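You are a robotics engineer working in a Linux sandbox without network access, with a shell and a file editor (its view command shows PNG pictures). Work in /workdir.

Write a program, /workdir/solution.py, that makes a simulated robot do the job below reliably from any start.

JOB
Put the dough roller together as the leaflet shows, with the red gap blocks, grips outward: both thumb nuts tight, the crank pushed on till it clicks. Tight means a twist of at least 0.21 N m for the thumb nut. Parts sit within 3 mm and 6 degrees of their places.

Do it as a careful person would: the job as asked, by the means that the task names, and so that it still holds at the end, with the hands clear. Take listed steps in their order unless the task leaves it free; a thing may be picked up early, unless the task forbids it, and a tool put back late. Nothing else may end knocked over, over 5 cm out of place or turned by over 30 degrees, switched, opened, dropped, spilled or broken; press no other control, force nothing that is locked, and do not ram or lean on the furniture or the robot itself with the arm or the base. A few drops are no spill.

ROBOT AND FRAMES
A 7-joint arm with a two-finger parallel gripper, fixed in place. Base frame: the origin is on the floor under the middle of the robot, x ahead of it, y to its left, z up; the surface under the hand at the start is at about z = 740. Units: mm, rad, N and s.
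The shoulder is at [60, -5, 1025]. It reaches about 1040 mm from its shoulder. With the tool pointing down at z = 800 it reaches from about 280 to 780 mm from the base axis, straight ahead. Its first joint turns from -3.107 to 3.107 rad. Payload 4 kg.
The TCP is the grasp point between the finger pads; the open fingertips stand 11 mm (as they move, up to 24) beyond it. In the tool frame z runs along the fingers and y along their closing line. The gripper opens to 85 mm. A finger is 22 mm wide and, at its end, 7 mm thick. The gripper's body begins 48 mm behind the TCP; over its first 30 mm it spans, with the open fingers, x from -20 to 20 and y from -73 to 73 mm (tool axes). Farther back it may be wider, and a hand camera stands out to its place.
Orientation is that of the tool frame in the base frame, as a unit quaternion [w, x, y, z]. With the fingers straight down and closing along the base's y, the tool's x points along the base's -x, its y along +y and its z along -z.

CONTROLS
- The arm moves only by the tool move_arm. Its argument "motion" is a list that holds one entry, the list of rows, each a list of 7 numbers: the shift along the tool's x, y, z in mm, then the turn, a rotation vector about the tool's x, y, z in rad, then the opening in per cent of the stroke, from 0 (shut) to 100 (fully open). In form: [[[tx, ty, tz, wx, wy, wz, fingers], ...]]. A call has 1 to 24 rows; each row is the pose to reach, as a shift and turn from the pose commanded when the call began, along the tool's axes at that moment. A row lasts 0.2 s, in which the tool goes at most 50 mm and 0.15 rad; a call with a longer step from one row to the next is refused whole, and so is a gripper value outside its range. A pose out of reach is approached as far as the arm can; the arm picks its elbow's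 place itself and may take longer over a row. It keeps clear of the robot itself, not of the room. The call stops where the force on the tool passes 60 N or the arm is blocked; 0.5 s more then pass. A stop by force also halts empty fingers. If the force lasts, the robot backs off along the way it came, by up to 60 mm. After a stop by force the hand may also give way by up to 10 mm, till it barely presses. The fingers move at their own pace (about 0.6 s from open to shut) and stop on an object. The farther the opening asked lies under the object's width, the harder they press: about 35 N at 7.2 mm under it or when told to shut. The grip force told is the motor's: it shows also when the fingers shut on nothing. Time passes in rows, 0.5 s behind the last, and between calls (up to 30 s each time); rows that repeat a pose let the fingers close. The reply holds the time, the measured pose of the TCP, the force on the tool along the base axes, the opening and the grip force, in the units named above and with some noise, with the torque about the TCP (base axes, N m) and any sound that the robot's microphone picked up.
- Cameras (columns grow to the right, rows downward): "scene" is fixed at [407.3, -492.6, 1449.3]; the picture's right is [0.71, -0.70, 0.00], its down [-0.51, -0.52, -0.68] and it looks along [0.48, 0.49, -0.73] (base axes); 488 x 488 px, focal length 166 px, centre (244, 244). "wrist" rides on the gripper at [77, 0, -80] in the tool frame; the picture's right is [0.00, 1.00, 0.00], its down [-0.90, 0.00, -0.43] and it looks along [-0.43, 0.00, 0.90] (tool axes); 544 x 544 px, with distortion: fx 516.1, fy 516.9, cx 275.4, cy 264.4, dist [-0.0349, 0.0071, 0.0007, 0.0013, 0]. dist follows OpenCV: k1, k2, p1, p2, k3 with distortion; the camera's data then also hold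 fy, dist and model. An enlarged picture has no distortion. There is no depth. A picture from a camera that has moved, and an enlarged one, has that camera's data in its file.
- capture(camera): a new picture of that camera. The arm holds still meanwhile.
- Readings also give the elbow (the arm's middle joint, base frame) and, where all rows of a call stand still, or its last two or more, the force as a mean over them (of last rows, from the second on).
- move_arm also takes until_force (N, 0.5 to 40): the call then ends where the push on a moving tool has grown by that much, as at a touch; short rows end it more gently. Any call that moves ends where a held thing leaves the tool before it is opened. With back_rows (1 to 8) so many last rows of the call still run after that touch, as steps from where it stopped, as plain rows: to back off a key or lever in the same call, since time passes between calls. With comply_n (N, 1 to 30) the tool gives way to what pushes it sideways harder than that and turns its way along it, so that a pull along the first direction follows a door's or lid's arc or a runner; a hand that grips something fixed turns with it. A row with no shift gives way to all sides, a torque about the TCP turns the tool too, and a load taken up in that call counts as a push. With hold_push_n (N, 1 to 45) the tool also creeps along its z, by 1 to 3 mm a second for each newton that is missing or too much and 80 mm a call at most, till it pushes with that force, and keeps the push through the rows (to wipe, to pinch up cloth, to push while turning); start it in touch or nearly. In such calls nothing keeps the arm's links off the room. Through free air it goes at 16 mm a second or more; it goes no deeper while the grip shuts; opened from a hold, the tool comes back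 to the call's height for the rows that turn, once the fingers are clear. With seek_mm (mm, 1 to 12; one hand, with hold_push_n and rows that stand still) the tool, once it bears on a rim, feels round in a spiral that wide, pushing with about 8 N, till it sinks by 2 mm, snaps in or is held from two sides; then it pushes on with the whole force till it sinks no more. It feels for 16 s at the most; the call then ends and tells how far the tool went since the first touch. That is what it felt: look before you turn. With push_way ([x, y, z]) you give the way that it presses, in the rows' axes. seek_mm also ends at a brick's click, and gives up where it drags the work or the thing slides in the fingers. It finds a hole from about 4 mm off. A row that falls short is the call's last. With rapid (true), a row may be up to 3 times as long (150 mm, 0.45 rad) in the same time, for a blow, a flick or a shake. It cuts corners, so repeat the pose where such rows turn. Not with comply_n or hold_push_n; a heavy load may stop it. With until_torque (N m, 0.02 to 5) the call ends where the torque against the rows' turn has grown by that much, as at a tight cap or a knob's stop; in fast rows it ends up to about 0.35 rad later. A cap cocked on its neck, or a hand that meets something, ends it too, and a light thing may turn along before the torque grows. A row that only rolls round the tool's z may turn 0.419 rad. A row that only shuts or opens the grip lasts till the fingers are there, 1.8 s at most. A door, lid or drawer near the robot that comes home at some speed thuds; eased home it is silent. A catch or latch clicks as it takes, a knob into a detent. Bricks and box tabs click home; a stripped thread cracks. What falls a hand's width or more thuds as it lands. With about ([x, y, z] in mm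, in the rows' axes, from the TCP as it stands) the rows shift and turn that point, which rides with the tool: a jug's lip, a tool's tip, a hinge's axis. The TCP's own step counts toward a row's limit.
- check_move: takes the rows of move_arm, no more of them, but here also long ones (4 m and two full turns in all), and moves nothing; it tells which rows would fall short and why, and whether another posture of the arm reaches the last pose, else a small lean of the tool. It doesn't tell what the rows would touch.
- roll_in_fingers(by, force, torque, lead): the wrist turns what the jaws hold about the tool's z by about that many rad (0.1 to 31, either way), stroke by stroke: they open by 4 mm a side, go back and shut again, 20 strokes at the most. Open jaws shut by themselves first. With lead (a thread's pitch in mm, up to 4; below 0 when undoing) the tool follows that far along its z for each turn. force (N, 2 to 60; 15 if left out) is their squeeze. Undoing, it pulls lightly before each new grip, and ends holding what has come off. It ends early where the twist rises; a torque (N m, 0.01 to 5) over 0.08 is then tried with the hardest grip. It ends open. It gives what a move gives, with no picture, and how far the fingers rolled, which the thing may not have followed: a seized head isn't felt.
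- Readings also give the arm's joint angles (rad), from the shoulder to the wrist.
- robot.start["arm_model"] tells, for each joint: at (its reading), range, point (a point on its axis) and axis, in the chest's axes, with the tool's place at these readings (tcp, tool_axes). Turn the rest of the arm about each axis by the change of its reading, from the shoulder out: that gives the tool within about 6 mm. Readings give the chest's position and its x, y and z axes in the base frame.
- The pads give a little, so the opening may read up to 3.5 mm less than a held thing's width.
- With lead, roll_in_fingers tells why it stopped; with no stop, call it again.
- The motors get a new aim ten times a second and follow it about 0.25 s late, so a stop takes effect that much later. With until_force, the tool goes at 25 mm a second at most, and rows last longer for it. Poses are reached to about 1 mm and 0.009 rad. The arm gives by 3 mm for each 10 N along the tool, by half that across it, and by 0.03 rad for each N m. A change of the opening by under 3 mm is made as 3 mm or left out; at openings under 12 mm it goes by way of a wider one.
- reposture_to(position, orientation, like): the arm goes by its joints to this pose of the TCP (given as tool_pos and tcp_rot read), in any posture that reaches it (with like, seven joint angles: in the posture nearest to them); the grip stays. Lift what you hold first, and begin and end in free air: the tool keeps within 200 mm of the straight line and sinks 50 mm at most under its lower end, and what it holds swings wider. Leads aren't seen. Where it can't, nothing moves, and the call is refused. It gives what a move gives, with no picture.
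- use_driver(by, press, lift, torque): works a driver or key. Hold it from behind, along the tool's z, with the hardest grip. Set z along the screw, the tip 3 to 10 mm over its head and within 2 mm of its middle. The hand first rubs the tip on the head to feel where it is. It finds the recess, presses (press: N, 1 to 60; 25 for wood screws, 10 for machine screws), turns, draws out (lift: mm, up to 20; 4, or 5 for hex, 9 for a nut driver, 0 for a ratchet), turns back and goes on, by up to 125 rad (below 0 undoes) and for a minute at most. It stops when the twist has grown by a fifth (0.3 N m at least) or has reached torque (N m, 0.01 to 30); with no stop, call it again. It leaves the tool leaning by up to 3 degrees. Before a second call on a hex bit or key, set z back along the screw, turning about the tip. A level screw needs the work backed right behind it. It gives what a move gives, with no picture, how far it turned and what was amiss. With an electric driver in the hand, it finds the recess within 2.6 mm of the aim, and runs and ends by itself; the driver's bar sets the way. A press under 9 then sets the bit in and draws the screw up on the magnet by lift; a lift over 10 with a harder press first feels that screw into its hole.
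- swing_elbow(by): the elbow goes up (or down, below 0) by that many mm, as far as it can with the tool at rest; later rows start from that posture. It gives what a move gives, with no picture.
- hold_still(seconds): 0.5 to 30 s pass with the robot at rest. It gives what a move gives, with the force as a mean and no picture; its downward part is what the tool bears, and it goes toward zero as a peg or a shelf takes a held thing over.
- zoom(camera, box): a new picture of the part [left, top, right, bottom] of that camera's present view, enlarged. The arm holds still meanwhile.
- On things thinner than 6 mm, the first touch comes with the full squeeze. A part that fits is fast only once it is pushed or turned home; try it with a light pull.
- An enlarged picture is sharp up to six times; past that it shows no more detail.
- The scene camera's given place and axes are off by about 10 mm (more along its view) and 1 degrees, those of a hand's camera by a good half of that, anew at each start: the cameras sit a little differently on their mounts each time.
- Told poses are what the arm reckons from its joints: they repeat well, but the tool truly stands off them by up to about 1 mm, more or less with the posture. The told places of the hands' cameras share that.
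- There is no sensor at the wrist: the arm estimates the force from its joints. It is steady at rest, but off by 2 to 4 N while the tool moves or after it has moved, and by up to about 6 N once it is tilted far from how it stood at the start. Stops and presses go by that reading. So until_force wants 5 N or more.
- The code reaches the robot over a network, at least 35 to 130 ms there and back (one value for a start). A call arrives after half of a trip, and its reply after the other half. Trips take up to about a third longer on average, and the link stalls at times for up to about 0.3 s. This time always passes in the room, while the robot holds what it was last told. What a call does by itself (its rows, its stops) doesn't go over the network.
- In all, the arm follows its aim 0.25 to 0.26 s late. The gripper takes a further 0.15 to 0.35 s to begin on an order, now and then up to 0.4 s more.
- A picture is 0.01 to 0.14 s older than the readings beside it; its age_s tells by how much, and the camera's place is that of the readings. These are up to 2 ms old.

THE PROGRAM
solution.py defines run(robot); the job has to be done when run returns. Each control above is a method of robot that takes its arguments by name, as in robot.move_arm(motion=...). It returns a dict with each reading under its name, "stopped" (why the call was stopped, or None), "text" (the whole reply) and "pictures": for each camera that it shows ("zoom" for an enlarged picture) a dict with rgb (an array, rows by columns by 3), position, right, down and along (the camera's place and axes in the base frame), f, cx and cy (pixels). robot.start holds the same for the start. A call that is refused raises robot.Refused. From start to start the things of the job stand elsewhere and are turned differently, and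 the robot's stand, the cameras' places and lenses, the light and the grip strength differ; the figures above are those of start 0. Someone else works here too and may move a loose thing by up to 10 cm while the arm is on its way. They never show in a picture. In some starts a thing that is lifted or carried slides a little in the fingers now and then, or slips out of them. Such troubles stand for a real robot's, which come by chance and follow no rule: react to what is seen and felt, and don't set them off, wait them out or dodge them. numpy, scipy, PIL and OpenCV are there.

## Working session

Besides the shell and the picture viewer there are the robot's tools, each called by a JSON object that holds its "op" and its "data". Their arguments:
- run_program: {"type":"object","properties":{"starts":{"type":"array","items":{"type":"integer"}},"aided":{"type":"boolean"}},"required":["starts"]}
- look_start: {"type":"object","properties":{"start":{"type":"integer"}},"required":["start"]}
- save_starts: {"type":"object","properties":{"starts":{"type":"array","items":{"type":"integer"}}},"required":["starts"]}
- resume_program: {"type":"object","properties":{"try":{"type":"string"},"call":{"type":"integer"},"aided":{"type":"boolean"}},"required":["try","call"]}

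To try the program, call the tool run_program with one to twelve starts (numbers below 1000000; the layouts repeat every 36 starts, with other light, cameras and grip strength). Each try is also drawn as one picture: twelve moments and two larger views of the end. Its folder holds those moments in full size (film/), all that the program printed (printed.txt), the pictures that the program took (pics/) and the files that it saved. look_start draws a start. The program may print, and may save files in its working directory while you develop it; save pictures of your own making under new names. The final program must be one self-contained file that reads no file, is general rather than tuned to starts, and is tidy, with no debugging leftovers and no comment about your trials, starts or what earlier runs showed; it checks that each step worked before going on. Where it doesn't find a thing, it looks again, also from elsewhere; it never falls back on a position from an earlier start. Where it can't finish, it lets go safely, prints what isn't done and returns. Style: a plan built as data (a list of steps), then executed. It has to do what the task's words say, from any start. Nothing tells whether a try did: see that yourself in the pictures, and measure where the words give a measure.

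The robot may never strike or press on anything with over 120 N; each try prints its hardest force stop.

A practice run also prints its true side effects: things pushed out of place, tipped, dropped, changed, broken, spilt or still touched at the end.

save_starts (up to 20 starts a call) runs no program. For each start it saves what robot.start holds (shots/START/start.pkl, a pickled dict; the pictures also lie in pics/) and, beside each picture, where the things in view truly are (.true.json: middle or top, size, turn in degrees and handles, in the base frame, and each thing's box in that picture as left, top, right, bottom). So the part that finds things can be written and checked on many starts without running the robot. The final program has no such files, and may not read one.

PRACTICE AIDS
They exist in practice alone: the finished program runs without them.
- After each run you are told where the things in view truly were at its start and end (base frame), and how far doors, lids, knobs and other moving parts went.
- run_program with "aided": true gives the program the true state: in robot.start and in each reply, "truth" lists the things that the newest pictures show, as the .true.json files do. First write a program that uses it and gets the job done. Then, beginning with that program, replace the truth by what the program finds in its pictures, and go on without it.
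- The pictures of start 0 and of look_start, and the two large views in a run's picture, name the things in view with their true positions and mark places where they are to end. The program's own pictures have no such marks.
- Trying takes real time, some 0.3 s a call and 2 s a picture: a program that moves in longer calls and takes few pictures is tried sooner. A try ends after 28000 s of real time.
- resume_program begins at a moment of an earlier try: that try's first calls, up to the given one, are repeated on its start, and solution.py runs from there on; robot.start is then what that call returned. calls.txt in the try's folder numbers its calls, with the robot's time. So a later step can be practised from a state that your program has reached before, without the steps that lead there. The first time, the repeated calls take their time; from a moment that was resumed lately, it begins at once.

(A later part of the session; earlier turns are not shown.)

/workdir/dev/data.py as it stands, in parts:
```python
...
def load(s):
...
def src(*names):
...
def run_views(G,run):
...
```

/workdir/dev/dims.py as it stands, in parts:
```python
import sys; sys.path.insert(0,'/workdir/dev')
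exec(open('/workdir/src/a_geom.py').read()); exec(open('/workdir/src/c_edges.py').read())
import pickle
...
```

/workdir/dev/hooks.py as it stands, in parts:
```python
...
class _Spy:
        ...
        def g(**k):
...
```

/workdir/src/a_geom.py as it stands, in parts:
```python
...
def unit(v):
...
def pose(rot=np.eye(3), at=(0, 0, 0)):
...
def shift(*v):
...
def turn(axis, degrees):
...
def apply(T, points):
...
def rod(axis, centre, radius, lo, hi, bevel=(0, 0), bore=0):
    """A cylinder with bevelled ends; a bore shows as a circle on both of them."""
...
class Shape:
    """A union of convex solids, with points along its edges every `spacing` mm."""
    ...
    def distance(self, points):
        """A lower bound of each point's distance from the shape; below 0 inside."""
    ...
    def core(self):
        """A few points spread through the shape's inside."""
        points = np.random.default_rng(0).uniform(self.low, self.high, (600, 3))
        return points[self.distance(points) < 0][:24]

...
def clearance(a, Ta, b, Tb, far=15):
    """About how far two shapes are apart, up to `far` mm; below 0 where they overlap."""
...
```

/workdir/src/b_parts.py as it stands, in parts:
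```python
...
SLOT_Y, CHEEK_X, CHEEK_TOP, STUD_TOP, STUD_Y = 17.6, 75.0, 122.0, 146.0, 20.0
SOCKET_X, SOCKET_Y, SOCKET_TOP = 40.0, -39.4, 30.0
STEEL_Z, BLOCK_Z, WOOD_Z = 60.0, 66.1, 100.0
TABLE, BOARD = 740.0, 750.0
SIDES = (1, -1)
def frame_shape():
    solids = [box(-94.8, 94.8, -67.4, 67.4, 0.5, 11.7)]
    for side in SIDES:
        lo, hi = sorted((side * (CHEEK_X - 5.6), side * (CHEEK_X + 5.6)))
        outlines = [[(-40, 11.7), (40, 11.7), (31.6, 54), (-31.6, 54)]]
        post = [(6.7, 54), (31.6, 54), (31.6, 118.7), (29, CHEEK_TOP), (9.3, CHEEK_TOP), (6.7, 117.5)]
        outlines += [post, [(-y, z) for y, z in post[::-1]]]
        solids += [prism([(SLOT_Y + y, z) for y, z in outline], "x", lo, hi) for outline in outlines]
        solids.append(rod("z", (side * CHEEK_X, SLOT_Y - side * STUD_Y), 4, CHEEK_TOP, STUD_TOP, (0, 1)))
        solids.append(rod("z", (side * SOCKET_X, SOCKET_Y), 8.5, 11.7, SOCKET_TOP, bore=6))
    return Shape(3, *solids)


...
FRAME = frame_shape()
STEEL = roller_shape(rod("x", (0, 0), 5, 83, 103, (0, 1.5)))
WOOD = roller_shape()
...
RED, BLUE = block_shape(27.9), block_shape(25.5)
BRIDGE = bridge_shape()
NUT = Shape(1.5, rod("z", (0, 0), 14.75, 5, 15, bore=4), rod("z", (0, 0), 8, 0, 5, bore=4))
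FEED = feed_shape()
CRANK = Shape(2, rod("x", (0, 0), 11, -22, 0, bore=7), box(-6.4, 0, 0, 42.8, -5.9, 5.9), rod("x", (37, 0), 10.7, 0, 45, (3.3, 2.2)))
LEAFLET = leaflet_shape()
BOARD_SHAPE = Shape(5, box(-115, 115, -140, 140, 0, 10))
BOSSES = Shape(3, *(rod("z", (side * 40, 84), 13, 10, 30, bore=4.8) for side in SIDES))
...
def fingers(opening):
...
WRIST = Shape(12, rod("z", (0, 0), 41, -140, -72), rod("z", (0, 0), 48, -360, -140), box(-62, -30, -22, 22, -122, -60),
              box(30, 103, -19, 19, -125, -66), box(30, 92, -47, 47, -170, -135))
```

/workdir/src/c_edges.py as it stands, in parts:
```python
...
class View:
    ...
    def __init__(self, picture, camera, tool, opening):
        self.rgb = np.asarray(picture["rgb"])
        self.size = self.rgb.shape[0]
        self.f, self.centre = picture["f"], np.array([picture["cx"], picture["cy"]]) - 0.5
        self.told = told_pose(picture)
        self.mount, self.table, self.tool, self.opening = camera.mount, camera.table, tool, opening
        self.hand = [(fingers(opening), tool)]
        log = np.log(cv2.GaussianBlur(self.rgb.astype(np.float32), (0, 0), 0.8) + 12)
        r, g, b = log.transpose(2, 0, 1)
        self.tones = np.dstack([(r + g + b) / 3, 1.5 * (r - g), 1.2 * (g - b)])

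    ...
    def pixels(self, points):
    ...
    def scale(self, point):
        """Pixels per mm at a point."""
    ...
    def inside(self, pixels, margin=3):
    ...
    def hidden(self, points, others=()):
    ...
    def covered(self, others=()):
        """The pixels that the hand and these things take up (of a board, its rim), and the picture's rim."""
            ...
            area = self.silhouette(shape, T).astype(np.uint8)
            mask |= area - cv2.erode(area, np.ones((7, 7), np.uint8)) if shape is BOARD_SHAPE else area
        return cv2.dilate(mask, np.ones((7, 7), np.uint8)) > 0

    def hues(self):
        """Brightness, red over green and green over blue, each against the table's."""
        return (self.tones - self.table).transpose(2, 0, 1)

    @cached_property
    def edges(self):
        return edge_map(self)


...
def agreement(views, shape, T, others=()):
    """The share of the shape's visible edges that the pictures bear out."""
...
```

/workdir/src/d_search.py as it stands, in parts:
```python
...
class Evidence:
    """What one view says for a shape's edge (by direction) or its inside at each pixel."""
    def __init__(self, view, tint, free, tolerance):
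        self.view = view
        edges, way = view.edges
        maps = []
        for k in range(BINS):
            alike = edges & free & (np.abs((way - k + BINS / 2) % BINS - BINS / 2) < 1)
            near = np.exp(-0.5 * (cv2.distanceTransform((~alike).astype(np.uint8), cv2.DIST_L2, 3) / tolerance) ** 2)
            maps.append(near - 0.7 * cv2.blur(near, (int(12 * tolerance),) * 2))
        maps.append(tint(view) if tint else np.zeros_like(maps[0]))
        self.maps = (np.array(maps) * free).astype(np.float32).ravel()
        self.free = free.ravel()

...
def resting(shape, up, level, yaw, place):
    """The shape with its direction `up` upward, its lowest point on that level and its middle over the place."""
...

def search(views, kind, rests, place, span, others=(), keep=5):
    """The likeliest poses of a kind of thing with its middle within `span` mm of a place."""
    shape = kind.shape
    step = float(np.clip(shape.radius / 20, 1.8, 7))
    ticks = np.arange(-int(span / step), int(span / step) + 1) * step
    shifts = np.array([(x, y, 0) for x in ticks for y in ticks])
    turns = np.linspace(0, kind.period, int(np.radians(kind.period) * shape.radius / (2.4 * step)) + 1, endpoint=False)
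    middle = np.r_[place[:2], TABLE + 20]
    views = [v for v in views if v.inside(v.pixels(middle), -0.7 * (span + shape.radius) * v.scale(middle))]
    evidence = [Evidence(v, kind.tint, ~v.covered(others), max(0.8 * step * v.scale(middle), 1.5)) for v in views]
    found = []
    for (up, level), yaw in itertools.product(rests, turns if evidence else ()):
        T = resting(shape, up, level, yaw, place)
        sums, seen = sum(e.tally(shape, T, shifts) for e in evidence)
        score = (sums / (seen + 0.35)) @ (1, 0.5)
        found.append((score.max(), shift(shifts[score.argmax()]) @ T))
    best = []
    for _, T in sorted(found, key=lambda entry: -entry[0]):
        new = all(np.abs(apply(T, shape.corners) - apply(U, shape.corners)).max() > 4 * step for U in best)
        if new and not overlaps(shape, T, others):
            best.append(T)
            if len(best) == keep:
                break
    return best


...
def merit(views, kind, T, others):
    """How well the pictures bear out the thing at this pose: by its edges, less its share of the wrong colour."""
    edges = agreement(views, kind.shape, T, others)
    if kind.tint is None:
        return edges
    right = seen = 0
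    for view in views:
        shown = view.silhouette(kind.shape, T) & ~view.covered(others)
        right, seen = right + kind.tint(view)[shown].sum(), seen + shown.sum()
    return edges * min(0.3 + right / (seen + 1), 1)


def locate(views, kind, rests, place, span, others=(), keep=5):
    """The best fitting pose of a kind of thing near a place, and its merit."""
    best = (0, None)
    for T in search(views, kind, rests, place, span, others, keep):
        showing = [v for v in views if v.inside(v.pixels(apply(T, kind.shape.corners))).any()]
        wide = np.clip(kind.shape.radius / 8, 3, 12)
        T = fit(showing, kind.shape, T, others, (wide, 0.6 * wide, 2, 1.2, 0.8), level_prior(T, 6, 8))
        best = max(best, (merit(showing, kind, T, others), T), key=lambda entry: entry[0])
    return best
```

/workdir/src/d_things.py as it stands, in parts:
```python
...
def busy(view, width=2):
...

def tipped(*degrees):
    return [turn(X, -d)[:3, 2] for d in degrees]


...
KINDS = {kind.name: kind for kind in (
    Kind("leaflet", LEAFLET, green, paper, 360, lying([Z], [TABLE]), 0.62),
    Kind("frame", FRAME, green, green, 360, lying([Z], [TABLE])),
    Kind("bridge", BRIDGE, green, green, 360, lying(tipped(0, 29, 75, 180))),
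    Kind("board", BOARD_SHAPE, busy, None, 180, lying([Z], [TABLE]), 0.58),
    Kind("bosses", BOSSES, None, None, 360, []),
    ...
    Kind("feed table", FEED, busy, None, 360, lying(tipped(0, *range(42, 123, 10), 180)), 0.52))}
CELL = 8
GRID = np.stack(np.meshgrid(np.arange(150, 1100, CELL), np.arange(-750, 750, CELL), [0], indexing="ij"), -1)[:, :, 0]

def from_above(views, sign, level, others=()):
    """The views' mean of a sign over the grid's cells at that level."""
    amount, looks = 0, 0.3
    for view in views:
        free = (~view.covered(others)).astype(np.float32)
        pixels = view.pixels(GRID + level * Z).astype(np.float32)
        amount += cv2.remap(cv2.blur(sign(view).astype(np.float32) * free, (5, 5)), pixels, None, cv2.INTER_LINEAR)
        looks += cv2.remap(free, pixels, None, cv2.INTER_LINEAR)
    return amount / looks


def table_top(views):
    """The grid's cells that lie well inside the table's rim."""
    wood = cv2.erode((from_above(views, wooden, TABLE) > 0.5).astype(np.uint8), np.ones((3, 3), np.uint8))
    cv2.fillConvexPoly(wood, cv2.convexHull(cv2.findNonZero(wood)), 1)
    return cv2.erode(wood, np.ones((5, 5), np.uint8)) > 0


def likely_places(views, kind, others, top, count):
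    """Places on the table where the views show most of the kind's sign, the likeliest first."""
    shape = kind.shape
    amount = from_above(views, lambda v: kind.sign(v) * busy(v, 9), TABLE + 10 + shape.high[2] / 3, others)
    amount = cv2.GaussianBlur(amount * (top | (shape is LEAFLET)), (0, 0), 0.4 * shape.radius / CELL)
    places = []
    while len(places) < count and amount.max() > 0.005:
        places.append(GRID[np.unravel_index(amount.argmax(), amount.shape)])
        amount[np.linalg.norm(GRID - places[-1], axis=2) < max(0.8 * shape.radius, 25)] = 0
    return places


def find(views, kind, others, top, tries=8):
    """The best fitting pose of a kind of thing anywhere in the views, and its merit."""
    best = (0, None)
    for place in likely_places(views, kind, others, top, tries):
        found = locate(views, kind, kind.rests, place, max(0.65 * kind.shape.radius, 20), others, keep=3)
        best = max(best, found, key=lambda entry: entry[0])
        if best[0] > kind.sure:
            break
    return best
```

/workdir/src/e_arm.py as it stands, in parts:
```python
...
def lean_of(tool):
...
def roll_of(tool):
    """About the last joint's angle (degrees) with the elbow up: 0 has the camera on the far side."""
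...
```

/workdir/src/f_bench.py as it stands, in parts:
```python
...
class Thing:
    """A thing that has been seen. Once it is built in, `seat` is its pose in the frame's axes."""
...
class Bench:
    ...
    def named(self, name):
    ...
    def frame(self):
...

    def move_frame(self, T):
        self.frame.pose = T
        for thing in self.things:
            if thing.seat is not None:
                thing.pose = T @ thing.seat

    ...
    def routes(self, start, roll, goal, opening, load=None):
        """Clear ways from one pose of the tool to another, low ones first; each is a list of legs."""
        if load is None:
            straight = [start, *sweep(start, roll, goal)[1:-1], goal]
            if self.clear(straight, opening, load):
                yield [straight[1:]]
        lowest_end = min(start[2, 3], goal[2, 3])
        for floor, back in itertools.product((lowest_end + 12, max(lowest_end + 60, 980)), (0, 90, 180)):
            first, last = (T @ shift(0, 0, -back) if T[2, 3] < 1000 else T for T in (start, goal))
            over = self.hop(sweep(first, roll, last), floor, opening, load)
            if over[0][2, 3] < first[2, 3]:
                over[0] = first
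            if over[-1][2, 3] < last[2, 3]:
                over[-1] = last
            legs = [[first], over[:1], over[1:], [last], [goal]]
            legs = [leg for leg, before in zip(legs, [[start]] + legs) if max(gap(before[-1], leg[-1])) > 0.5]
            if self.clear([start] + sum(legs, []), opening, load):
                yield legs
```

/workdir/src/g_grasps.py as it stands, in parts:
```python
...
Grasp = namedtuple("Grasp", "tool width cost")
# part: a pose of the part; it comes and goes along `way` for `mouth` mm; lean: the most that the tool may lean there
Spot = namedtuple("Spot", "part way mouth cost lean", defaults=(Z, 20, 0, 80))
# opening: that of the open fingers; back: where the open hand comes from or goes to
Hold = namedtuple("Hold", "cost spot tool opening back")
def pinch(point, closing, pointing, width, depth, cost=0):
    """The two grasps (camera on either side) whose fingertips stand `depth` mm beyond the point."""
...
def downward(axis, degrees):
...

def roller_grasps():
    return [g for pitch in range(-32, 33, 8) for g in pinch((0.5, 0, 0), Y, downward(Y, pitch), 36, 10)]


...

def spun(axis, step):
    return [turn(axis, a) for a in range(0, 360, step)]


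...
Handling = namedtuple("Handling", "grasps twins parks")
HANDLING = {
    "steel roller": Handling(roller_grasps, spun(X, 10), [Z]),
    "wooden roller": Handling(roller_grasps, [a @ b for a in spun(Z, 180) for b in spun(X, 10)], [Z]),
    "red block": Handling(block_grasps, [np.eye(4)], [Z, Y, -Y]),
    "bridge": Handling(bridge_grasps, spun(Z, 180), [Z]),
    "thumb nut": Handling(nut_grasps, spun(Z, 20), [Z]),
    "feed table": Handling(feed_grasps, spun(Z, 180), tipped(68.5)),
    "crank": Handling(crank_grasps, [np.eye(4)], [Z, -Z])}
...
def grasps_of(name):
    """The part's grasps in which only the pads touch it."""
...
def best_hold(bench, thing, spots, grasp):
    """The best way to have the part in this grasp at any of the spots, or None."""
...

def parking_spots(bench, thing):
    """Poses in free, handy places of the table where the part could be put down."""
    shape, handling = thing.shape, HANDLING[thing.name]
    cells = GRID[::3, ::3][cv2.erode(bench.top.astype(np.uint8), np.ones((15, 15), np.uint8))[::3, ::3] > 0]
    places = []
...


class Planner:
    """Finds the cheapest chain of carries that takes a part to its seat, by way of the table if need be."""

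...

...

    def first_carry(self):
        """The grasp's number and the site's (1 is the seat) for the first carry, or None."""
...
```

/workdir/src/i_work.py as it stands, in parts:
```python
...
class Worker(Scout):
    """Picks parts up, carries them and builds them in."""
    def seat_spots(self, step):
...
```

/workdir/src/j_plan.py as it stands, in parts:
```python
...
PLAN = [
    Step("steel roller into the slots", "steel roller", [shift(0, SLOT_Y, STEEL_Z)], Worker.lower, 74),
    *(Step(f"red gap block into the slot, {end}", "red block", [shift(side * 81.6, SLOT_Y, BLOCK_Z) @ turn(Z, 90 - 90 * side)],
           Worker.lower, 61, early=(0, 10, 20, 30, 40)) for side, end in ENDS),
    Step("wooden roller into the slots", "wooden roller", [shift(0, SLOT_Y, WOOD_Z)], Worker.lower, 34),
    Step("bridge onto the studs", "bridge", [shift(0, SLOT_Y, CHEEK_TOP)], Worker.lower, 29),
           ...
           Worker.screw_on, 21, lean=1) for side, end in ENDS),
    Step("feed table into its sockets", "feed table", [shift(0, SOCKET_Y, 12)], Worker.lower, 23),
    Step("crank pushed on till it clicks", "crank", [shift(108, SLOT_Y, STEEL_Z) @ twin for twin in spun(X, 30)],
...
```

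View /tmp/m.png

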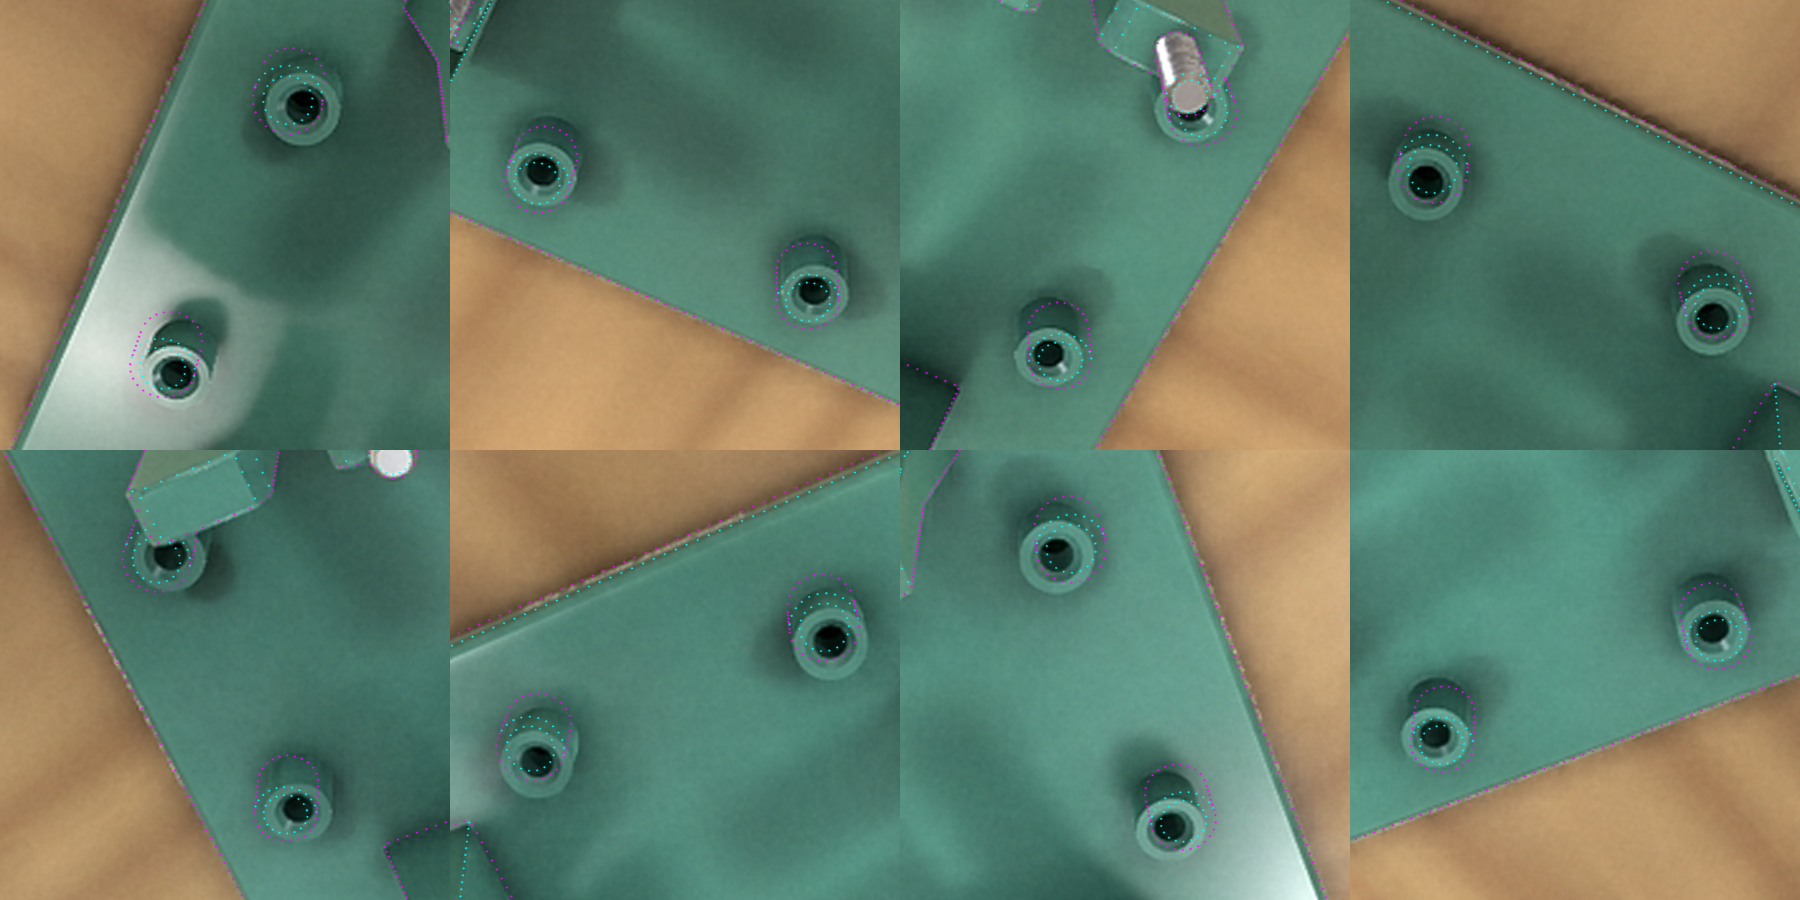

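```bash
cd /workdir; cat > dev/t13.py <<'E'
import sys; sys.path.insert(0,'dev')
from data import *
G=src('a_','b_','c_','d_s','d_t'); globals().update(G)
sets=[]
for run in ('018_start10','018_start11','018_start13','018_start3'):
    V,cam,st=run_views(G,run)
    T=[t for t in st[0]['things'] if t[0]=='frame'][0][1]
    sets.append(([v for c,v in sorted(V.items())][6:10],T))
body=Shape(3,*[s for s in FRAME.solids if not s.rods])
def sc(p):
    x,y,top,r,b=p
    S=Shape(1,*[rod('z',(s*x,y),r,11.7,top,bore=b) for s in SIDES])
    return np.mean([agreement(vs,S,T,[(body,T)]) for vs,T in sets])
def sc2(p):
    x,y,top,r=p
    S=Shape(1,*[rod('z',(s*x,SLOT_Y-s*y),r,122,top,(0,1)) for s in SIDES])
    return np.mean([agreement(vs,S,T,[(body,T)]) for vs,T in sets])
for f,p in ((sc,[40,-36.5,32,8.3,6]),(sc2,[75,20,146,4])):
  p=np.array(p,float);best=f(p)
  for st in (0.8,0.4,0.2,0.1):
    imp=True
    while imp:
        imp=False
        for k in range(len(p)):
            for d in (st,-st):
                q=p.copy();q[k]+=d;s=f(q)
                if s>best: best,p,imp=s,q,True
  print(p,best)
V,cam,st=run_views(G,'018_start13')
from glob import glob
print([ (t[0],np.round(t[1][:3,3])) for t in st[0]['things'] if t[0]=='leaflet'])
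E
python dev/t13.py; ls runs | head -40; grep -l . runs/00[1-9]*/printed.txt | head; ls runs/00[3-6]*/ | head -60
```

```text
[ 40.  -35.5  32.3   8.9   5.9] 0.7253063138362005
[ 74.9  20.  145.9   4. ] 0.7271822358139428
[('leaflet', array([800., 212., 742.]))]
002_start1
004_start9
005_start9
006_start9
007_start9
008_start9
009_start9
010_start32
011_start13
011_start32
012_start0
012_start1
012_start10
012_start11
012_start2
012_start3
012_start4
012_start5
012_start6
012_start7
012_start8
012_start9
013_start13
013_start15
013_start16
013_start21
013_start24
013_start26
013_start34
014_start4
015_start4
016_start9
017_start10
017_start3
018_start10
018_start11
018_start13
018_start3
runs/004_start9/printed.txt
runs/005_start9/printed.txt
runs/007_start9/printed.txt
runs/008_start9/printed.txt
runs/009_start9/printed.txt
runs/004_start9/:
calls.txt
film
film.png
pics
printed.txt
solution.py

runs/005_start9/:
calls.txt
film
film.png
log.pkl
pics
printed.txt
solution.py

runs/006_start9/:
calls.txt
film
film.png
pics
printed.txt
solution.py
```

```bash
cd /workdir; ls runs/004_start9/pics runs/005_start9/pics; python - <<'E'
import sys; sys.path.insert(0,'dev')
from data import *
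G=src('a_','b_','c_','d_s','d_t'); globals().update(G)
V,cam,st=run_views(G,'018_start13')
T=[t for t in st[0]['things'] if t[0]=='leaflet'][0][1]
up=np.array([0,.5,.866]); g=np.stack(np.meshgrid(np.arange(-210,210,0.33),np.arange(300,0,-0.33)),-1)
P=apply(T,g[...,:1]*X+g[...,1:]*up+5*Z)
best=None
for c,v in V.items():
    px=v.pixels(P); k=v.inside(px).mean()*v.scale(P[400,600])
    if best is None or k>best[0]: best=(k,c,px,v)
print(best[:2]); cv2.imwrite('/tmp/m.png',cv2.remap(np.ascontiguousarray(best[3].rgb),best[2].astype(np.float32),None,cv2.INTER_CUBIC)[:,:,::-1])
E
```

```text
runs/004_start9/pics:
000_scene.json
000_scene.png
000_wrist.json
000_wrist.png
001_zoom.json
001_zoom.png
002_zoom.json
002_zoom.png
003_zoom.json
003_zoom.png
004_zoom.json
004_zoom.png
005_zoom.json
005_zoom.png

runs/005_start9/pics:
000_scene.json
000_scene.png
000_wrist.json
000_wrist.png
002_wrist.json
002_wrist.png
003_zoom.json
003_zoom.png
004_zoom.json
004_zoom.png
005_zoom.json
005_zoom.png
006_zoom.json
006_zoom.png
(np.float64(0.7221054063552644), 38)
```

View /tmp/m.png

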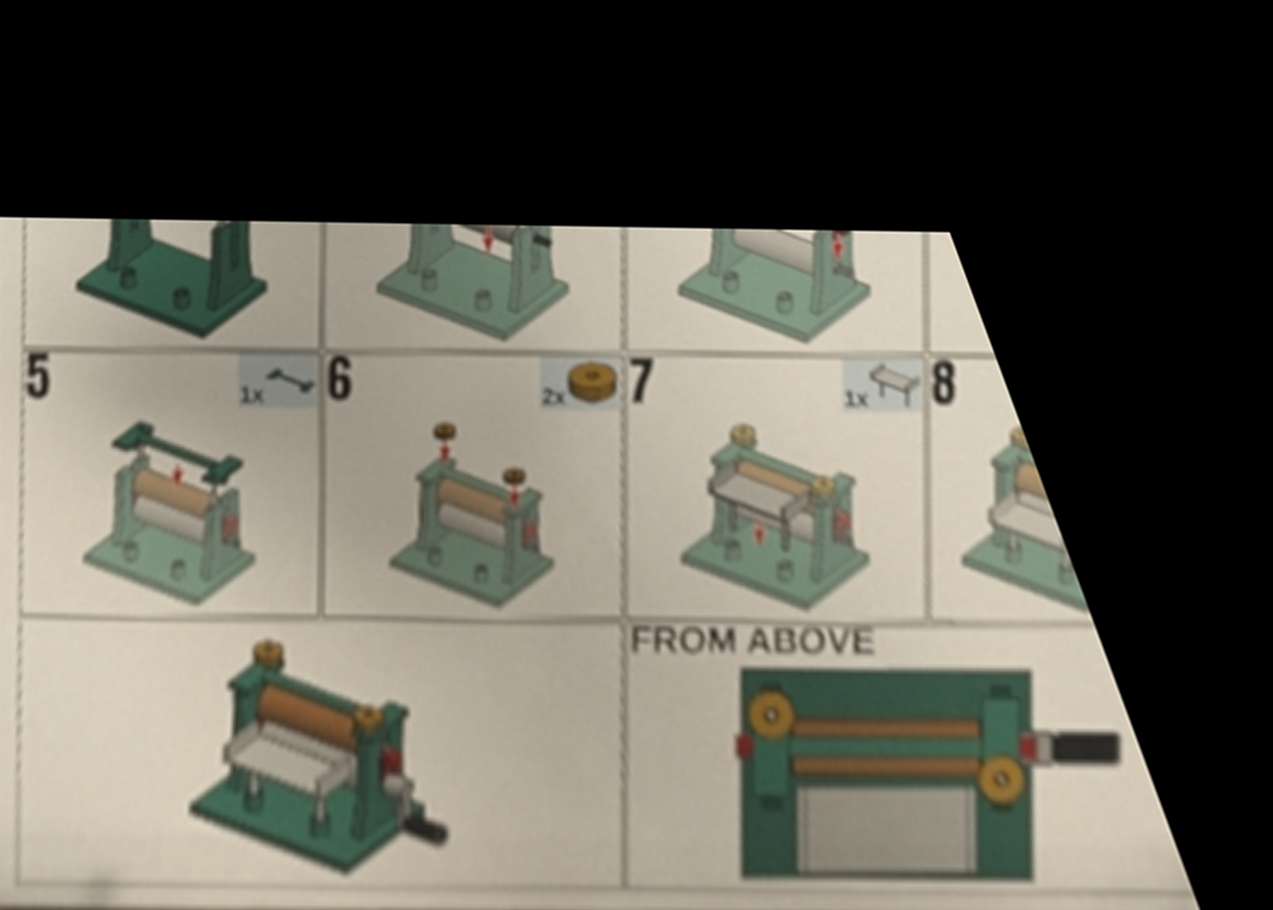

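```bash
cd /workdir; sed -i 's/SOCKET_X, SOCKET_Y, SOCKET_TOP = 40.0, -39.4, 30.0/SOCKET_X, SOCKET_Y, SOCKET_TOP = 40.0, -35.5, 32.2/; s/SOCKET_Y), 8.5, 11.7, SOCKET_TOP, bore=6)/SOCKET_Y), 8.9, 11.7, SOCKET_TOP, bore=5.9)/' src/b_parts.py; sed -i 's/shift(0, SOCKET_Y, 12)\], Worker.lower, 23/shift(0, SOCKET_Y, 14)], Worker.lower, 23/' src/j_plan.py
grep -n check_move runs/018_start10/replies.txt | sed -n '118,135p' | cut -c1-420
cat > dev/plan.py <<'E'
import sys; sys.path.insert(0,'/workdir/dev')
from data import *
G=src(); globals().update(G)
def bench_of(f):
    s=pickle.load(open(f,'rb')); b=Bench()
    b.top=np.unpackbits(s['top'])[:GRID[...,0].size].reshape(GRID.shape[:2])>0
    for n,T,seat in s['things']:
        t=Thing(KINDS[n],T); t.seat=seat; b.things.append(t)
    return b
def worker(b):
    w=Worker.__new__(Worker); w.bench=b; w.load=None; return w
E
cat > dev/t14.py <<'E'
from plan import *
import time
b=bench_of('/workdir/runs/018_start3/state0067.pkl'); w=worker(b)
t=b.named('red block')[0] if b.named('red block')[0].pose[0,3]>640 else b.named('red block')[1]
for up in (Y,-Y):
  t.pose=resting(RED,up,TABLE,-32,(504,140))
  t0=time.time(); p=Planner(b,t,[Spot(t.pose)],w.seat_spots(PLAN[1])); print(p.first_carry(),len(p.holds),time.time()-t0)
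  for k in (0,1): print(k,[(i,g.width,round(h.cost),round(lean_of(h.tool))) for i,(g,h) in enumerate(zip(p.grasps,p.holds[k])) if h])
E
python dev/t14.py
```

```text
361:361 check_move {} every row is in reach
362:362 check_move {} every row is in reach
363:363 check_move {} every row is in reach
364:364 check_move {} every row is in reach
365:365 check_move {} every row is in reach
366:366 check_move {} every row is in reach
367:367 check_move {} every row is in reach
368:368 check_move {} every row is in reach
369:369 check_move {} every row is in reach
370:370 check_move {} every row is in reach
371:371 check_move {} every row is in reach
372:372 check_move {} every row is in reach
373:373 check_move {} every row is in reach
374:374 check_move {} every row is in reach
375:375 check_move {} every row is in reach
376:376 check_move {} every row is in reach
377:377 check_move {} every row is in reach
378:378 check_move {} every row is in reach
None 2 1.3202061653137207
0 []
1 [(0, 14, 26, 20), (2, 14, 26, 20), (4, 14, 23, 10), (6, 14, 23, 10), (8, 14, 22, 0), (10, 14, 10, 0), (12, 14, 4, 10), (14, 14, 2, 10), (16, 14, 3, 20), (18, 14, 3, 20), (20, 14, 5, 30), (21, 14, 23, 30), (22, 14, 5, 30), (23, 14, 25, 30), (56, 32, 21, 70), (57, 32, 23, 70), (58, 32, 23, 70), (59, 32, 24, 70), (60, 32, 18, 60), (61, 32, 19, 60), (62, 32, 19, 60), (63, 32, 21, 60), (64, 32, 16, 50), (65, 32, 17, 50), (66, 32, 17, 50), (67, 32, 18, 50), (68, 32, 14, 40), (69, 32, 14, 40), (70, 32, 15, 40), (71, 32, 16, 40), (72, 32, 12, 30), (73, 32, 12, 30), (74, 32, 13, 30), (75, 32, 13, 30), (76, 32, 10, 20), (77, 32, 11, 20), (78, 32, 11, 20), (79, 32, 11, 20), (80, 32, 10, 10), (81, 32, 10, 10), (82, 32, 10, 10), (83, 32, 10, 10), (84, 32, 11, 0), (85, 32, 10, 0), (86, 32, 13, 0), (87, 32, 12, 0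), (88, 32, 12, 10), (89, 32, 12, 10), (90, 32, 15, 10), (91, 32, 14, 10), (92, 32, 14, 20), (93, 32, 13, 20), (94, 32, 17, 20), (95, 32, 16, 20), (96, 32, 15, 30), (97, 32, 14, 30), (98, 32, 17, 30), (99, 32, 16, 30), (100, 32, 16, 40), (101, 32, 14, 40), (102, 32, 18, 40), (103, 32, 16, 40), (104, 32, 17, 50), (105, 32, 16, 50), (106, 32, 19, 50), (107, 32, 17, 50), (108, 32, 20, 60), (109, 32, 18, 60), (110, 32, 21, 60), (111, 32, 19, 60), (112, 32, 23, 70), (113, 32, 21, 70), (114, 32, 25, 70), (115, 32, 23, 70), (116, 32, 28, 80), (117, 32, 35, 80), (118, 32, 28, 80), (119, 32, 35, 80)]
None 2 1.2300724983215332
0 []
1 [(0, 14, 26, 20), (2, 14, 26, 20), (4, 14, 23, 10), (6, 14, 23, 10), (8, 14, 22, 0), (10, 14, 10, 0), (12, 14, 4, 10), (14, 14, 2, 10), (16, 14, 3, 20), (18, 14, 3, 20), (20, 14, 5, 30), (21, 14, 23, 30), (22, 14, 5, 30), (23, 14, 25, 30), (56, 32, 21, 70), (57, 32, 23, 70), (58, 32, 23, 70), (59, 32, 24, 70), (60, 32, 18, 60), (61, 32, 19, 60), (62, 32, 19, 60), (63, 32, 21, 60), (64, 32, 16, 50), (65, 32, 17, 50), (66, 32, 17, 50), (67, 32, 18, 50), (68, 32, 14, 40), (69, 32, 14, 40), (70, 32, 15, 40), (71, 32, 16, 40), (72, 32, 12, 30), (73, 32, 12, 30), (74, 32, 13, 30), (75, 32, 13, 30), (76, 32, 10, 20), (77, 32, 11, 20), (78, 32, 11, 20), (79, 32, 11, 20), (80, 32, 10, 10), (81, 32, 10, 10), (82, 32, 10, 10), (83, 32, 10, 10), (84, 32, 11, 0), (85, 32, 10, 0), (86, 32, 13, 0), (87, 32, 12, 0), (88, 32, 12, 10), (89, 32, 12, 10), (90, 32, 15, 10), (91, 32, 14, 10), (92, 32, 14, 20), (93, 32, 13, 20), (94, 32, 17, 20), (95, 32, 16, 20), (96, 32, 15, 30), (97, 32, 14, 30), (98, 32, 17, 30), (99, 32, 16, 30), (100, 32, 16, 40), (101, 32, 14, 40), (102, 32, 18, 40), (103, 32, 16, 40), (104, 32, 17, 50), (105, 32, 16, 50), (106, 32, 19, 50), (107, 32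, 17, 50), (108, 32, 20, 60), (109, 32, 18, 60), (110, 32, 21, 60), (111, 32, 19, 60), (112, 32, 23, 70), (113, 32, 21, 70), (114, 32, 25, 70), (115, 32, 23, 70), (116, 32, 28, 80), (117, 32, 35, 80), (118, 32, 28, 80), (119, 32, 35, 80)]
```

```bash
cd /workdir; cp -r src /tmp/src_018; python - <<'E'
def sub(f,a,b,n=1):
    s=open(f).read(); assert a in s,(f,a); open(f,'w').write(s.replace(a,b,n))
def cut(f,a,b,new):
    s=open(f).read(); i=s.index(a); j=s.index(b,i) if b else len(s); open(f,'w').write(s[:i]+new+s[j:])
# ---- search
f='src/d_search.py'
sub(f,'def search(views, kind, rests, place, span, others=(), keep=5):\n    """The likeliest poses of a kind of thing with its middle within `span` mm of a place."""',
 'def search(views, kind, rests, place, span, others, masks, keep):\n    """The likeliest poses of a kind of thing within `span` mm of a place, outside the outlines of `masks`."""')
sub(f,'''    middle = np.r_[place[:2], TABLE + 20]
    views = [v for v in views if v.inside(v.pixels(middle), -0.7 * (span + shape.radius) * v.scale(middle))]
    evidence = [Evidence(v, kind.tint, ~v.covered(others), max(0.8 * step * v.scale(middle), 1.5)) for v in views]
''','''    views = [v for v in views if v.inside(v.pixels(place), -0.7 * (span + shape.radius) * v.scale(place))]
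    evidence = [Evidence(v, kind.tint, ~v.covered(masks), max(0.8 * step * v.scale(place), 1.5)) for v in views]
''')
cut(f,'    right = seen = 0\n','def locate','''    points, right, seen = apply(T, kind.shape.core), 0, 0
    for view in views:
        pixels = view.pixels(points)
        column, row = pixels[view.inside(pixels) & ~view.hidden(points, others)].round().astype(int).T
        right, seen = right + view.tinted(kind.tint)[row, column].sum(), seen + len(row)
    return edges * min(0.3 + right / (seen + 0.1), 1)


''')
sub(f,'def locate(views, kind, rests, place, span, others=(), keep=5):','def locate(views, kind, rests, place, span, others=(), masks=None, keep=5):')
sub(f,'search(views, kind, rests, place, span, others, keep):','search(views, kind, rests, place, span, others, others if masks is None else masks, keep):')
sub(f,'maps.append(tint(view) if tint','maps.append(view.tinted(tint) if tint')
f='src/c_edges.py'
sub(f,'''    @cached_property
    def edges(self):''','''    def tinted(self, tint):
        if tint not in self.tints:
            self.tints[tint] = tint(self)
        return self.tints[tint]

    @cached_property
    def edges(self):''')
sub(f,'self.hand = [(fingers(opening), tool)]','self.hand, self.tints = [(fingers(opening), tool)], {}')
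sub('src/a_geom.py','(600, 3))\n        return points[self.distance(points) < 0][:24]','(900, 3))\n        return points[self.distance(points) < 0][:32]')
# ---- things
f='src/d_things.py'
cut(f,'def tipped','CELL = 8','''def tipped(rolls, pitches=(0,)):
    """A thing's directions that point up when it is rolled and pitched by these angles."""
    return [(turn(Y, pitch) @ turn(X, roll))[2, :3] for roll in rolls for pitch in pitches]


def lying(ups, levels=(TABLE, BOARD)):
    return list(itertools.product(ups, levels))


# sign: what marks likely places; tint: its colour, if that is steady; period: the turn after which it looks the same;
# rests: the usual ways it lies, as (its direction that points up, the level of its lowest point);
# askew: the directions that may point up where it has fallen on other things; sure: a merit that ends a search
Kind = namedtuple("Kind", "name shape sign tint period rests askew sure", defaults=[(), 0.46])
BLOCK_UPS = [Z, Y, -Y, -Z, X, -X, unit([1, 0, 1.2]), unit([-1, 0, 1.2])]
ROLLER_ASKEW, FLAT_ASKEW = tipped([0], range(-50, 51, 10)), tipped(range(0, 181, 12), range(-24, 25, 12))
KINDS = {kind.name: kind for kind in (
    Kind("leaflet", LEAFLET, green, paper, 360, lying([Z], [TABLE]), sure=0.62),
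    Kind("frame", FRAME, green, green, 360, lying([Z], [TABLE])),
    Kind("bridge", BRIDGE, green, green, 360, lying(tipped([0, 29, 75, 180])), FLAT_ASKEW),
    Kind("board", BOARD_SHAPE, busy, None, 180, lying([Z], [TABLE]), sure=0.58),
    Kind("bosses", BOSSES, None, None, 360, []),
    Kind("wooden roller", WOOD, beech, beech, 180, lying([Z]), ROLLER_ASKEW),
    Kind("steel roller", STEEL, grey, grey, 360, lying([Z]), ROLLER_ASKEW, 0.4),
    Kind("red block", RED, red, red, 360, lying(BLOCK_UPS), [X, -X, *tipped(range(0, 360, 30), range(-60, 61, 30))]),
    Kind("blue block", BLUE, blue, blue, 360, lying([Z, Y, -Y])),
    Kind("thumb nut", NUT, brass, brass, 360, lying(tipped([0, 45, 90, 180])), tipped(range(0, 181, 20))),
    Kind("crank", CRANK, grey, grey, 360, lying([Z, -Z]), tipped(range(0, 360, 20), range(-40, 41, 20))),
    Kind("feed table", FEED, busy, None, 360, lying(tipped([0, *range(42, 123, 10), 180])), FLAT_ASKEW, 0.52))}
''')
cut(f,'def from_above','def table_top','''def from_above(views, sign, levels, others=()):
    """The views' mean of a sign over the grid's cells, at each of the levels."""
    amount, looks = 0, 0.3
    for view in views:
        free = (~view.covered(others)).astype(np.float32)
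        pixels = np.vstack([view.pixels(GRID + level * Z) for level in levels]).astype(np.float32)
        amount += cv2.remap(cv2.blur(sign(view).astype(np.float32) * free, (5, 5)), pixels, None, cv2.INTER_LINEAR)
        looks += cv2.remap(free, pixels, None, cv2.INTER_LINEAR)
    return (amount / looks).reshape(len(levels), *GRID.shape[:2])


''')
sub(f,'from_above(views, wooden, TABLE) >','from_above(views, wooden, [TABLE])[0] >')
cut(f,'def likely_places',None,'''def likely_places(views, kind, levels, others, top, count):
    """Places over the table where the views show most of the kind's sign, the likeliest first."""
    shape = kind.shape
    layers = from_above(views, lambda v: kind.sign(v) * busy(v, 9), levels, others)
    amount = np.array([cv2.GaussianBlur(layer * (top | (shape is LEAFLET)), (0, 0), 0.4 * shape.radius / CELL) for layer in layers])
    places = []
    while len(places) < count and amount.max() > 0.005:
        layer, *cell = np.unravel_index(amount.argmax(), amount.shape)
        places.append(GRID[tuple(cell)] + levels[layer] * Z)
        amount[:, np.linalg.norm((GRID - places[-1])[..., :2], axis=2) < max(0.8 * shape.radius, 25)] = 0
    return places


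def best_of(finds, enough=1):
    """The (merit, pose) of most merit, or the first with enough."""
    best = (0, None)
    for found in finds:
        best = found if found[0] > best[0] else best
        if best[0] > enough:
            break
    return best


def find(views, kind, others, top):
    """The best fitting pose of a kind of thing that lies as usual anywhere in the views, and its merit."""
    span = max(0.65 * kind.shape.radius, 20)
    places = likely_places(views, kind, [TABLE + 10 + kind.shape.high[2] / 3], others, top, 8)
    return best_of((locate(views, kind, kind.rests, place, span, others, keep=3) for place in places), kind.sure)


def find_askew(views, kind, others, masks, top):
    """The same for a thing that may lie on others, at any height and slant."""
    shape, finds = kind.shape, []
    rises = [resting(shape, up, 0, 0, (0, 0))[2] @ np.r_[shape.middle, 1] for up in kind.askew]
    for place in likely_places(views, kind, np.arange(TABLE + 10, TABLE + 160, 8), masks, top, 2):
        levels = place[2] + np.linspace(-1, 0.5, 4) * np.clip(shape.radius / 3, 8, 20)
        rests = [(up, level - rise) for up, rise in zip(kind.askew, rises) for level in levels if level - rise > TABLE - 8]
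        finds.append(locate(views, kind, rests, place, max(0.6 * shape.radius, 16), others, masks, keep=10))
    return best_of(finds)
''')
sub('src/d_search.py','''    best = (0, None)
    for T in search(''','''    finds = []
    for T in search(''')
sub('src/d_search.py','''        best = max(best, (merit(showing, kind, T, others), T), key=lambda entry: entry[0])
    return best''','''        finds.append((merit(showing, kind, T, others), T))
    return best_of(finds)''')
# ---- bench
f='src/f_bench.py'
sub(f,'''    def move_frame(self, T):''','''    def lookalikes(self, thing):
        """The other things that could be taken for this one by their colour."""
        return [(other.shape, other.pose) for other in self.things
                if other is not thing and (other.shape is LEAFLET or other.kind.tint is thing.kind.tint)]

    def move_frame(self, T):''')
cut(f,'        lowest_end = min(','            over = self.hop','''
        def backed(T, along, outward):
            centre = T[:3, 3] if load is None else apply(T @ load[1], load[0].shape.middle)
            away = (centre - self.frame.middle) * (1, 1, 0) if outward else 0 * Z
            return shift(outward * unit(away) * (np.linalg.norm(away) < 170)) @ T @ shift(0, 0, -along) if T[2, 3] < 1000 else T

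        lowest_end = min(start[2, 3], goal[2, 3])
        backs = [(0, 0), *[(0, 50)] * len(self.named("frame")), (90, 0), (180, 0)]
        for floor, back in itertools.product((lowest_end + 12, max(lowest_end + 60, 980)), backs):
            first, last = backed(start, *back), backed(goal, *back)
''')
# ---- grasps
f='src/g_grasps.py'
cut(f,'# part: a pose','# opening:','''# part: a pose of the part; it comes and goes along `way` for `mouth` mm; lean: the most that the tool may lean there;
# early: how far the part has still to slide by itself from there
Spot = namedtuple("Spot", "part way mouth cost lean early", defaults=(Z, 20, 0, 80, 0))
''')
cut(f,'def roller_grasps','def spun','''def all_round(point, closing, width, step, depths, cost, asides=(0,)):
    """Grasps on one closing line from all its sides, with the pads `asides` mm off it."""
    grasps = []
    for degrees, depth, aside in itertools.product(range(0, 360, step), depths, asides):
        pointing = turn(closing, degrees)[:3, :3] @ np.roll(closing, 1)
        grasps += pinch(point + aside * np.cross(closing, pointing), closing, pointing, width, depth, cost - depth + abs(aside))
    return grasps


def roller_grasps():
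    return [g for x, pitch in itertools.product((0.5, -22, 23), range(-32, 33, 8))
            for g in pinch((x, 0, 0), Y, downward(Y, pitch), 36, 10, abs(x))]


def block_grasps():
    grasps = []
    for pitch, out in itertools.product(range(-20, 71, 10), (0, 3.5)):
        sin, cos = np.sin(np.radians(pitch)), np.cos(np.radians(pitch))
        z = 12 + 7 * abs(sin)
        x = 5.5 + out + (11 * cos if pitch >= 0 else (11 - (27.9 - z) * sin) / cos)
        grasps += pinch((x, 0, z), Y, downward(Y, pitch), 14, 0, 1.5 * out)
    return (grasps + all_round((0, 0, 16), X, 32, 10, (3, 7), 12) + all_round((1.7, 0, 14), Y, 19.8, 15, (5,), 30)
            + all_round((-3, 0, 14), Z, 27.9, 30, (4,), 20))


def bar_grasps(point, width, depth, rolls, pitches):
    """Grasps across a round bar that runs along x."""
    return [g for pitch, roll in itertools.product(pitches, rolls)
            for g in pinch(point, turn(X, roll)[:3, 1], turn(X, roll)[:3, :3] @ downward(Y, pitch), width, depth)]


def bridge_grasps():
    return bar_grasps((0, 0, 7), 13.8, 6, range(-180, 180, 15), range(-30, 31, 10))


def crank_grasps():
    return bar_grasps((15, 37, 0), 21.4, 7, range(-180, 180, 20), range(-30, 31, 10))


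def nut_grasps():
    upright = [g for pitch in (0, 2, 4, 6) for g in pinch((0, 0, 11), Y, downward(Y, pitch), 29.5, 3, 8 * pitch)]
    return upright + all_round((0, 0, 10), Y, 29.5, 15, (3,), 10, (-6, 0, 6))[::2]


def feed_grasps():
    grasps = all_round((SOCKET_X, 0, 42), X, 8, 15, (6,), 40)
    for roll, y in itertools.product(range(-90, 91, 10), (-16, -8, 0, 8, 16)):
        sin, cos = abs(np.sin(np.radians(roll))), np.cos(np.radians(roll))
        if y * roll <= 0:
            grasps += pinch((55.5, y, 64.8 + max(8 * sin, 11 * sin - 3 * cos)), X, downward(X, roll), 4.6, 0,
                            0.1 * abs(y + 16 * np.sin(np.radians(roll))))
    return grasps


''')
sub(f,'Handling(bridge_grasps, spun(Z, 180), [Z])','Handling(bridge_grasps, spun(Z, 180), tipped([29, 90]))')
sub(f,'spun(Z, 20), [Z])','spun(Z, 20), [Z, X])')
sub(f,'tipped(68.5)','tipped([68.5])')
sub(f,'def parking_spots','''def ways_out(bench, thing):
    """Spots for the part as it lies: straight up if it comes free that way, else to the sides where it does."""
    def spot(way):
        for out in range(5, 170, 5):
            room = bench.room(thing.shape, shift(way * out) @ thing.pose, [thing])
            if room < least:
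                return []
            if room > 7 and out >= 20:
                return [Spot(thing.pose, way, out, out / 20)]
        return []

    least = min(bench.room(thing.shape, thing.pose, [thing]), 0) - 1.5
    sides = [turn(Z, yaw)[:3, :3] @ unit([1, 0, rise]) for yaw in range(0, 360, 30) for rise in (2, 0.7, 0.15)]
    return spot(Z) or sorted(sum(map(spot, sides), []), key=lambda s: s.mouth)[:6] or [Spot(thing.pose, Z, 80)]


def parking_spots''')
E
cat > /tmp/new_planner.py <<'E'
def twinned(thing, spots):
    return [spot._replace(part=spot.part @ twin) for spot in spots for twin in HANDLING[thing.name].twins]


class Planner:
    """Finds the cheapest chain of carries that takes a part to its seat, by way of the table if need be.

    `holds` has a row for each site (where the part lies, its seat, places to park it) and a column for each grasp."""

    def __init__(self, bench, thing, seats):
        self.bench, self.thing, self.grasps = bench, thing, grasps_of(thing.name)
        self.holds = [self.holds_at(ways_out(bench, thing)), self.holds_at(seats)]
        self.parked = False

    def holds_at(self, spots):
        spots = twinned(self.thing, spots)
        return [best_hold(self.bench, self.thing, spots, grasp) for grasp in self.grasps]

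    def first_carry(self):
        """The grasp's number and the site's (1 is the seat) for the first carry, or None."""
        costs = np.array([[np.inf if hold is None else hold.cost + grasp.cost / 2 for hold, grasp in zip(holds, self.grasps)]
                          for holds in self.holds])
        if not self.parked and costs.sum(0).min() > 60 and np.isfinite(costs).any(1).all():
            self.holds += [self.holds_at([Spot(T)]) for T in parking_spots(self.bench, self.thing)]
            self.parked = True
            return self.first_carry()
        carries = np.array([(row + costs).min(1) for row in costs]) + 25
        left = np.where(np.arange(len(costs)) == 1, 0, np.inf)
        for _ in range(3):
            left = np.minimum(left, (carries + left).min(1))
        site = 1 + int((carries[0] + left)[1:].argmin())
        return (int((costs[0] + costs[site]).argmin()), site) if np.isfinite(carries[0, site] + left[site]) else None
E
python - <<'E'
f='/workdir/src/g_grasps.py'; s=open(f).read(); open(f,'w').write(s[:s.index('class Planner')]+open('/tmp/new_planner.py').read())
E
cat > dev/t14.py <<'E'
from plan import *
import time
b=bench_of('/workdir/runs/018_start3/state0067.pkl'); w=worker(b)
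t=b.named('red block')[0] if b.named('red block')[0].pose[0,3]>640 else b.named('red block')[1]
print({n:len(grasps_of(n)) for n in HANDLING})
def chain(t,step):
  for k in range(4):
    t0=time.time(); p=Planner(b,t,w.seat_spots(step)); c=p.first_carry()
    if c is None: print('  none',[sum(h is not None for h in H) for H in p.holds[:8]]); return
    n,site=c; a,z=p.holds[0][n],p.holds[site][n]
    print(f'  {t.name} w{p.grasps[n].width} site{site} cost {a.cost:.0f} {z.cost:.0f} lean {lean_of(a.tool):.0f} {lean_of(z.tool):.0f} up',z.spot.part[2,:3].round(1),z.spot.part[:3,3].round(),f'{time.time()-t0:.0f}s')
    if site==1: return
    t.pose=z.spot.part
for up,at in ((Y,(504,140)),(Y,(560,-120)),(-Z,(560,-120)),(X,(560,-120))):
  t.pose=resting(RED,up,TABLE,-32,at); print(up); chain(t,PLAN[1])
E
cd dev; python t14.py
```

```text
{'steel roller': 54, 'wooden roller': 54, 'red block': 256, 'bridge': 336, 'thumb nut': 80, 'feed table': 144, 'crank': 192}
[0. 1. 0.]
  none [0, 78]
[0. 1. 0.]
  none [0, 78]
[-0. -0. -1.]
  none [0, 78]
[1. 0. 0.]
  red block w14 site115 cost 8 14 lean 30 60 up [0. 0. 1.] [ 486. -462.  740.] 32s
  red block w14 site1 cost 4 3 lean 20 20 up [ 0. -0.  1.] [534.  57. 806.] 2s
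```

```bash
cd /workdir/dev; sed -i 's/(560,-120)/(580,-60)/g' t14.py; cat >> t14.py <<'E'
t.pose=resting(RED,Y,TABLE,-32,(504,140))
print(ways_out(b,t)[0][1:], [(o.name,round(clearance(RED,t.pose,o.shape,o.pose,80))) for o in b.things if o is not t and clearance(RED,t.pose,o.shape,o.pose,80)<80])
for g in grasps_of('red block'):
    tool=t.pose@g.tool
    if lean_of(tool)<25: print(g.width,round(lean_of(tool)),round(roll_of(tool)),[(o.name,round(clearance(s,tool,o.shape,o.pose))) for s in (fingers(g.width+9),WRIST) for o in b.things if o is not t and clearance(s,tool,o.shape,o.pose)<4])
E
python t14.py
```

```text
{'steel roller': 54, 'wooden roller': 54, 'red block': 256, 'bridge': 336, 'thumb nut': 80, 'feed table': 144, 'crank': 192}
[0. 1. 0.]
  none [0, 78]
[0. 1. 0.]
  red block w32 site1 cost 8 18 lean 30 60 up [ 0. -0.  1.] [534.  57. 816.] 1s
[-0. -0. -1.]
  none [31, 78, 72, 46, 59, 78, 51, 73]
[1. 0. 0.]
  none [18, 78, 72, 46, 59, 78, 51, 73]
(array([0., 0., 1.]), 20, 1.0, 80, 0) [('leaflet', 26), ('frame', 4), ('board', 42), ('steel roller', 42)]
32 20 33 [('frame', -5)]
32 20 -147 [('frame', -5)]
32 20 33 [('frame', -5)]
32 20 -147 [('frame', -5)]
32 10 36 [('frame', -5)]
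32 10 -144 [('frame', -5)]
32 10 37 [('frame', -5)]
32 10 -143 [('frame', -5)]
32 0 41 [('frame', -4)]
32 0 -139 [('frame', -4)]
32 0 41 [('frame', -5)]
32 0 -139 [('frame', -5)]
32 10 46 [('frame', -11)]
32 10 -134 [('frame', -11)]
32 10 46 [('frame', -11)]
32 10 -134 [('frame', -11)]
32 20 52 [('frame', -11)]
32 20 -128 [('frame', -11), ('leaflet', 1)]
32 20 51 [('frame', -11)]
32 20 -129 [('frame', -11), ('leaflet', -1)]
27.9 0 -50 [('frame', 2)]
27.9 0 130 [('frame', 2)]
```

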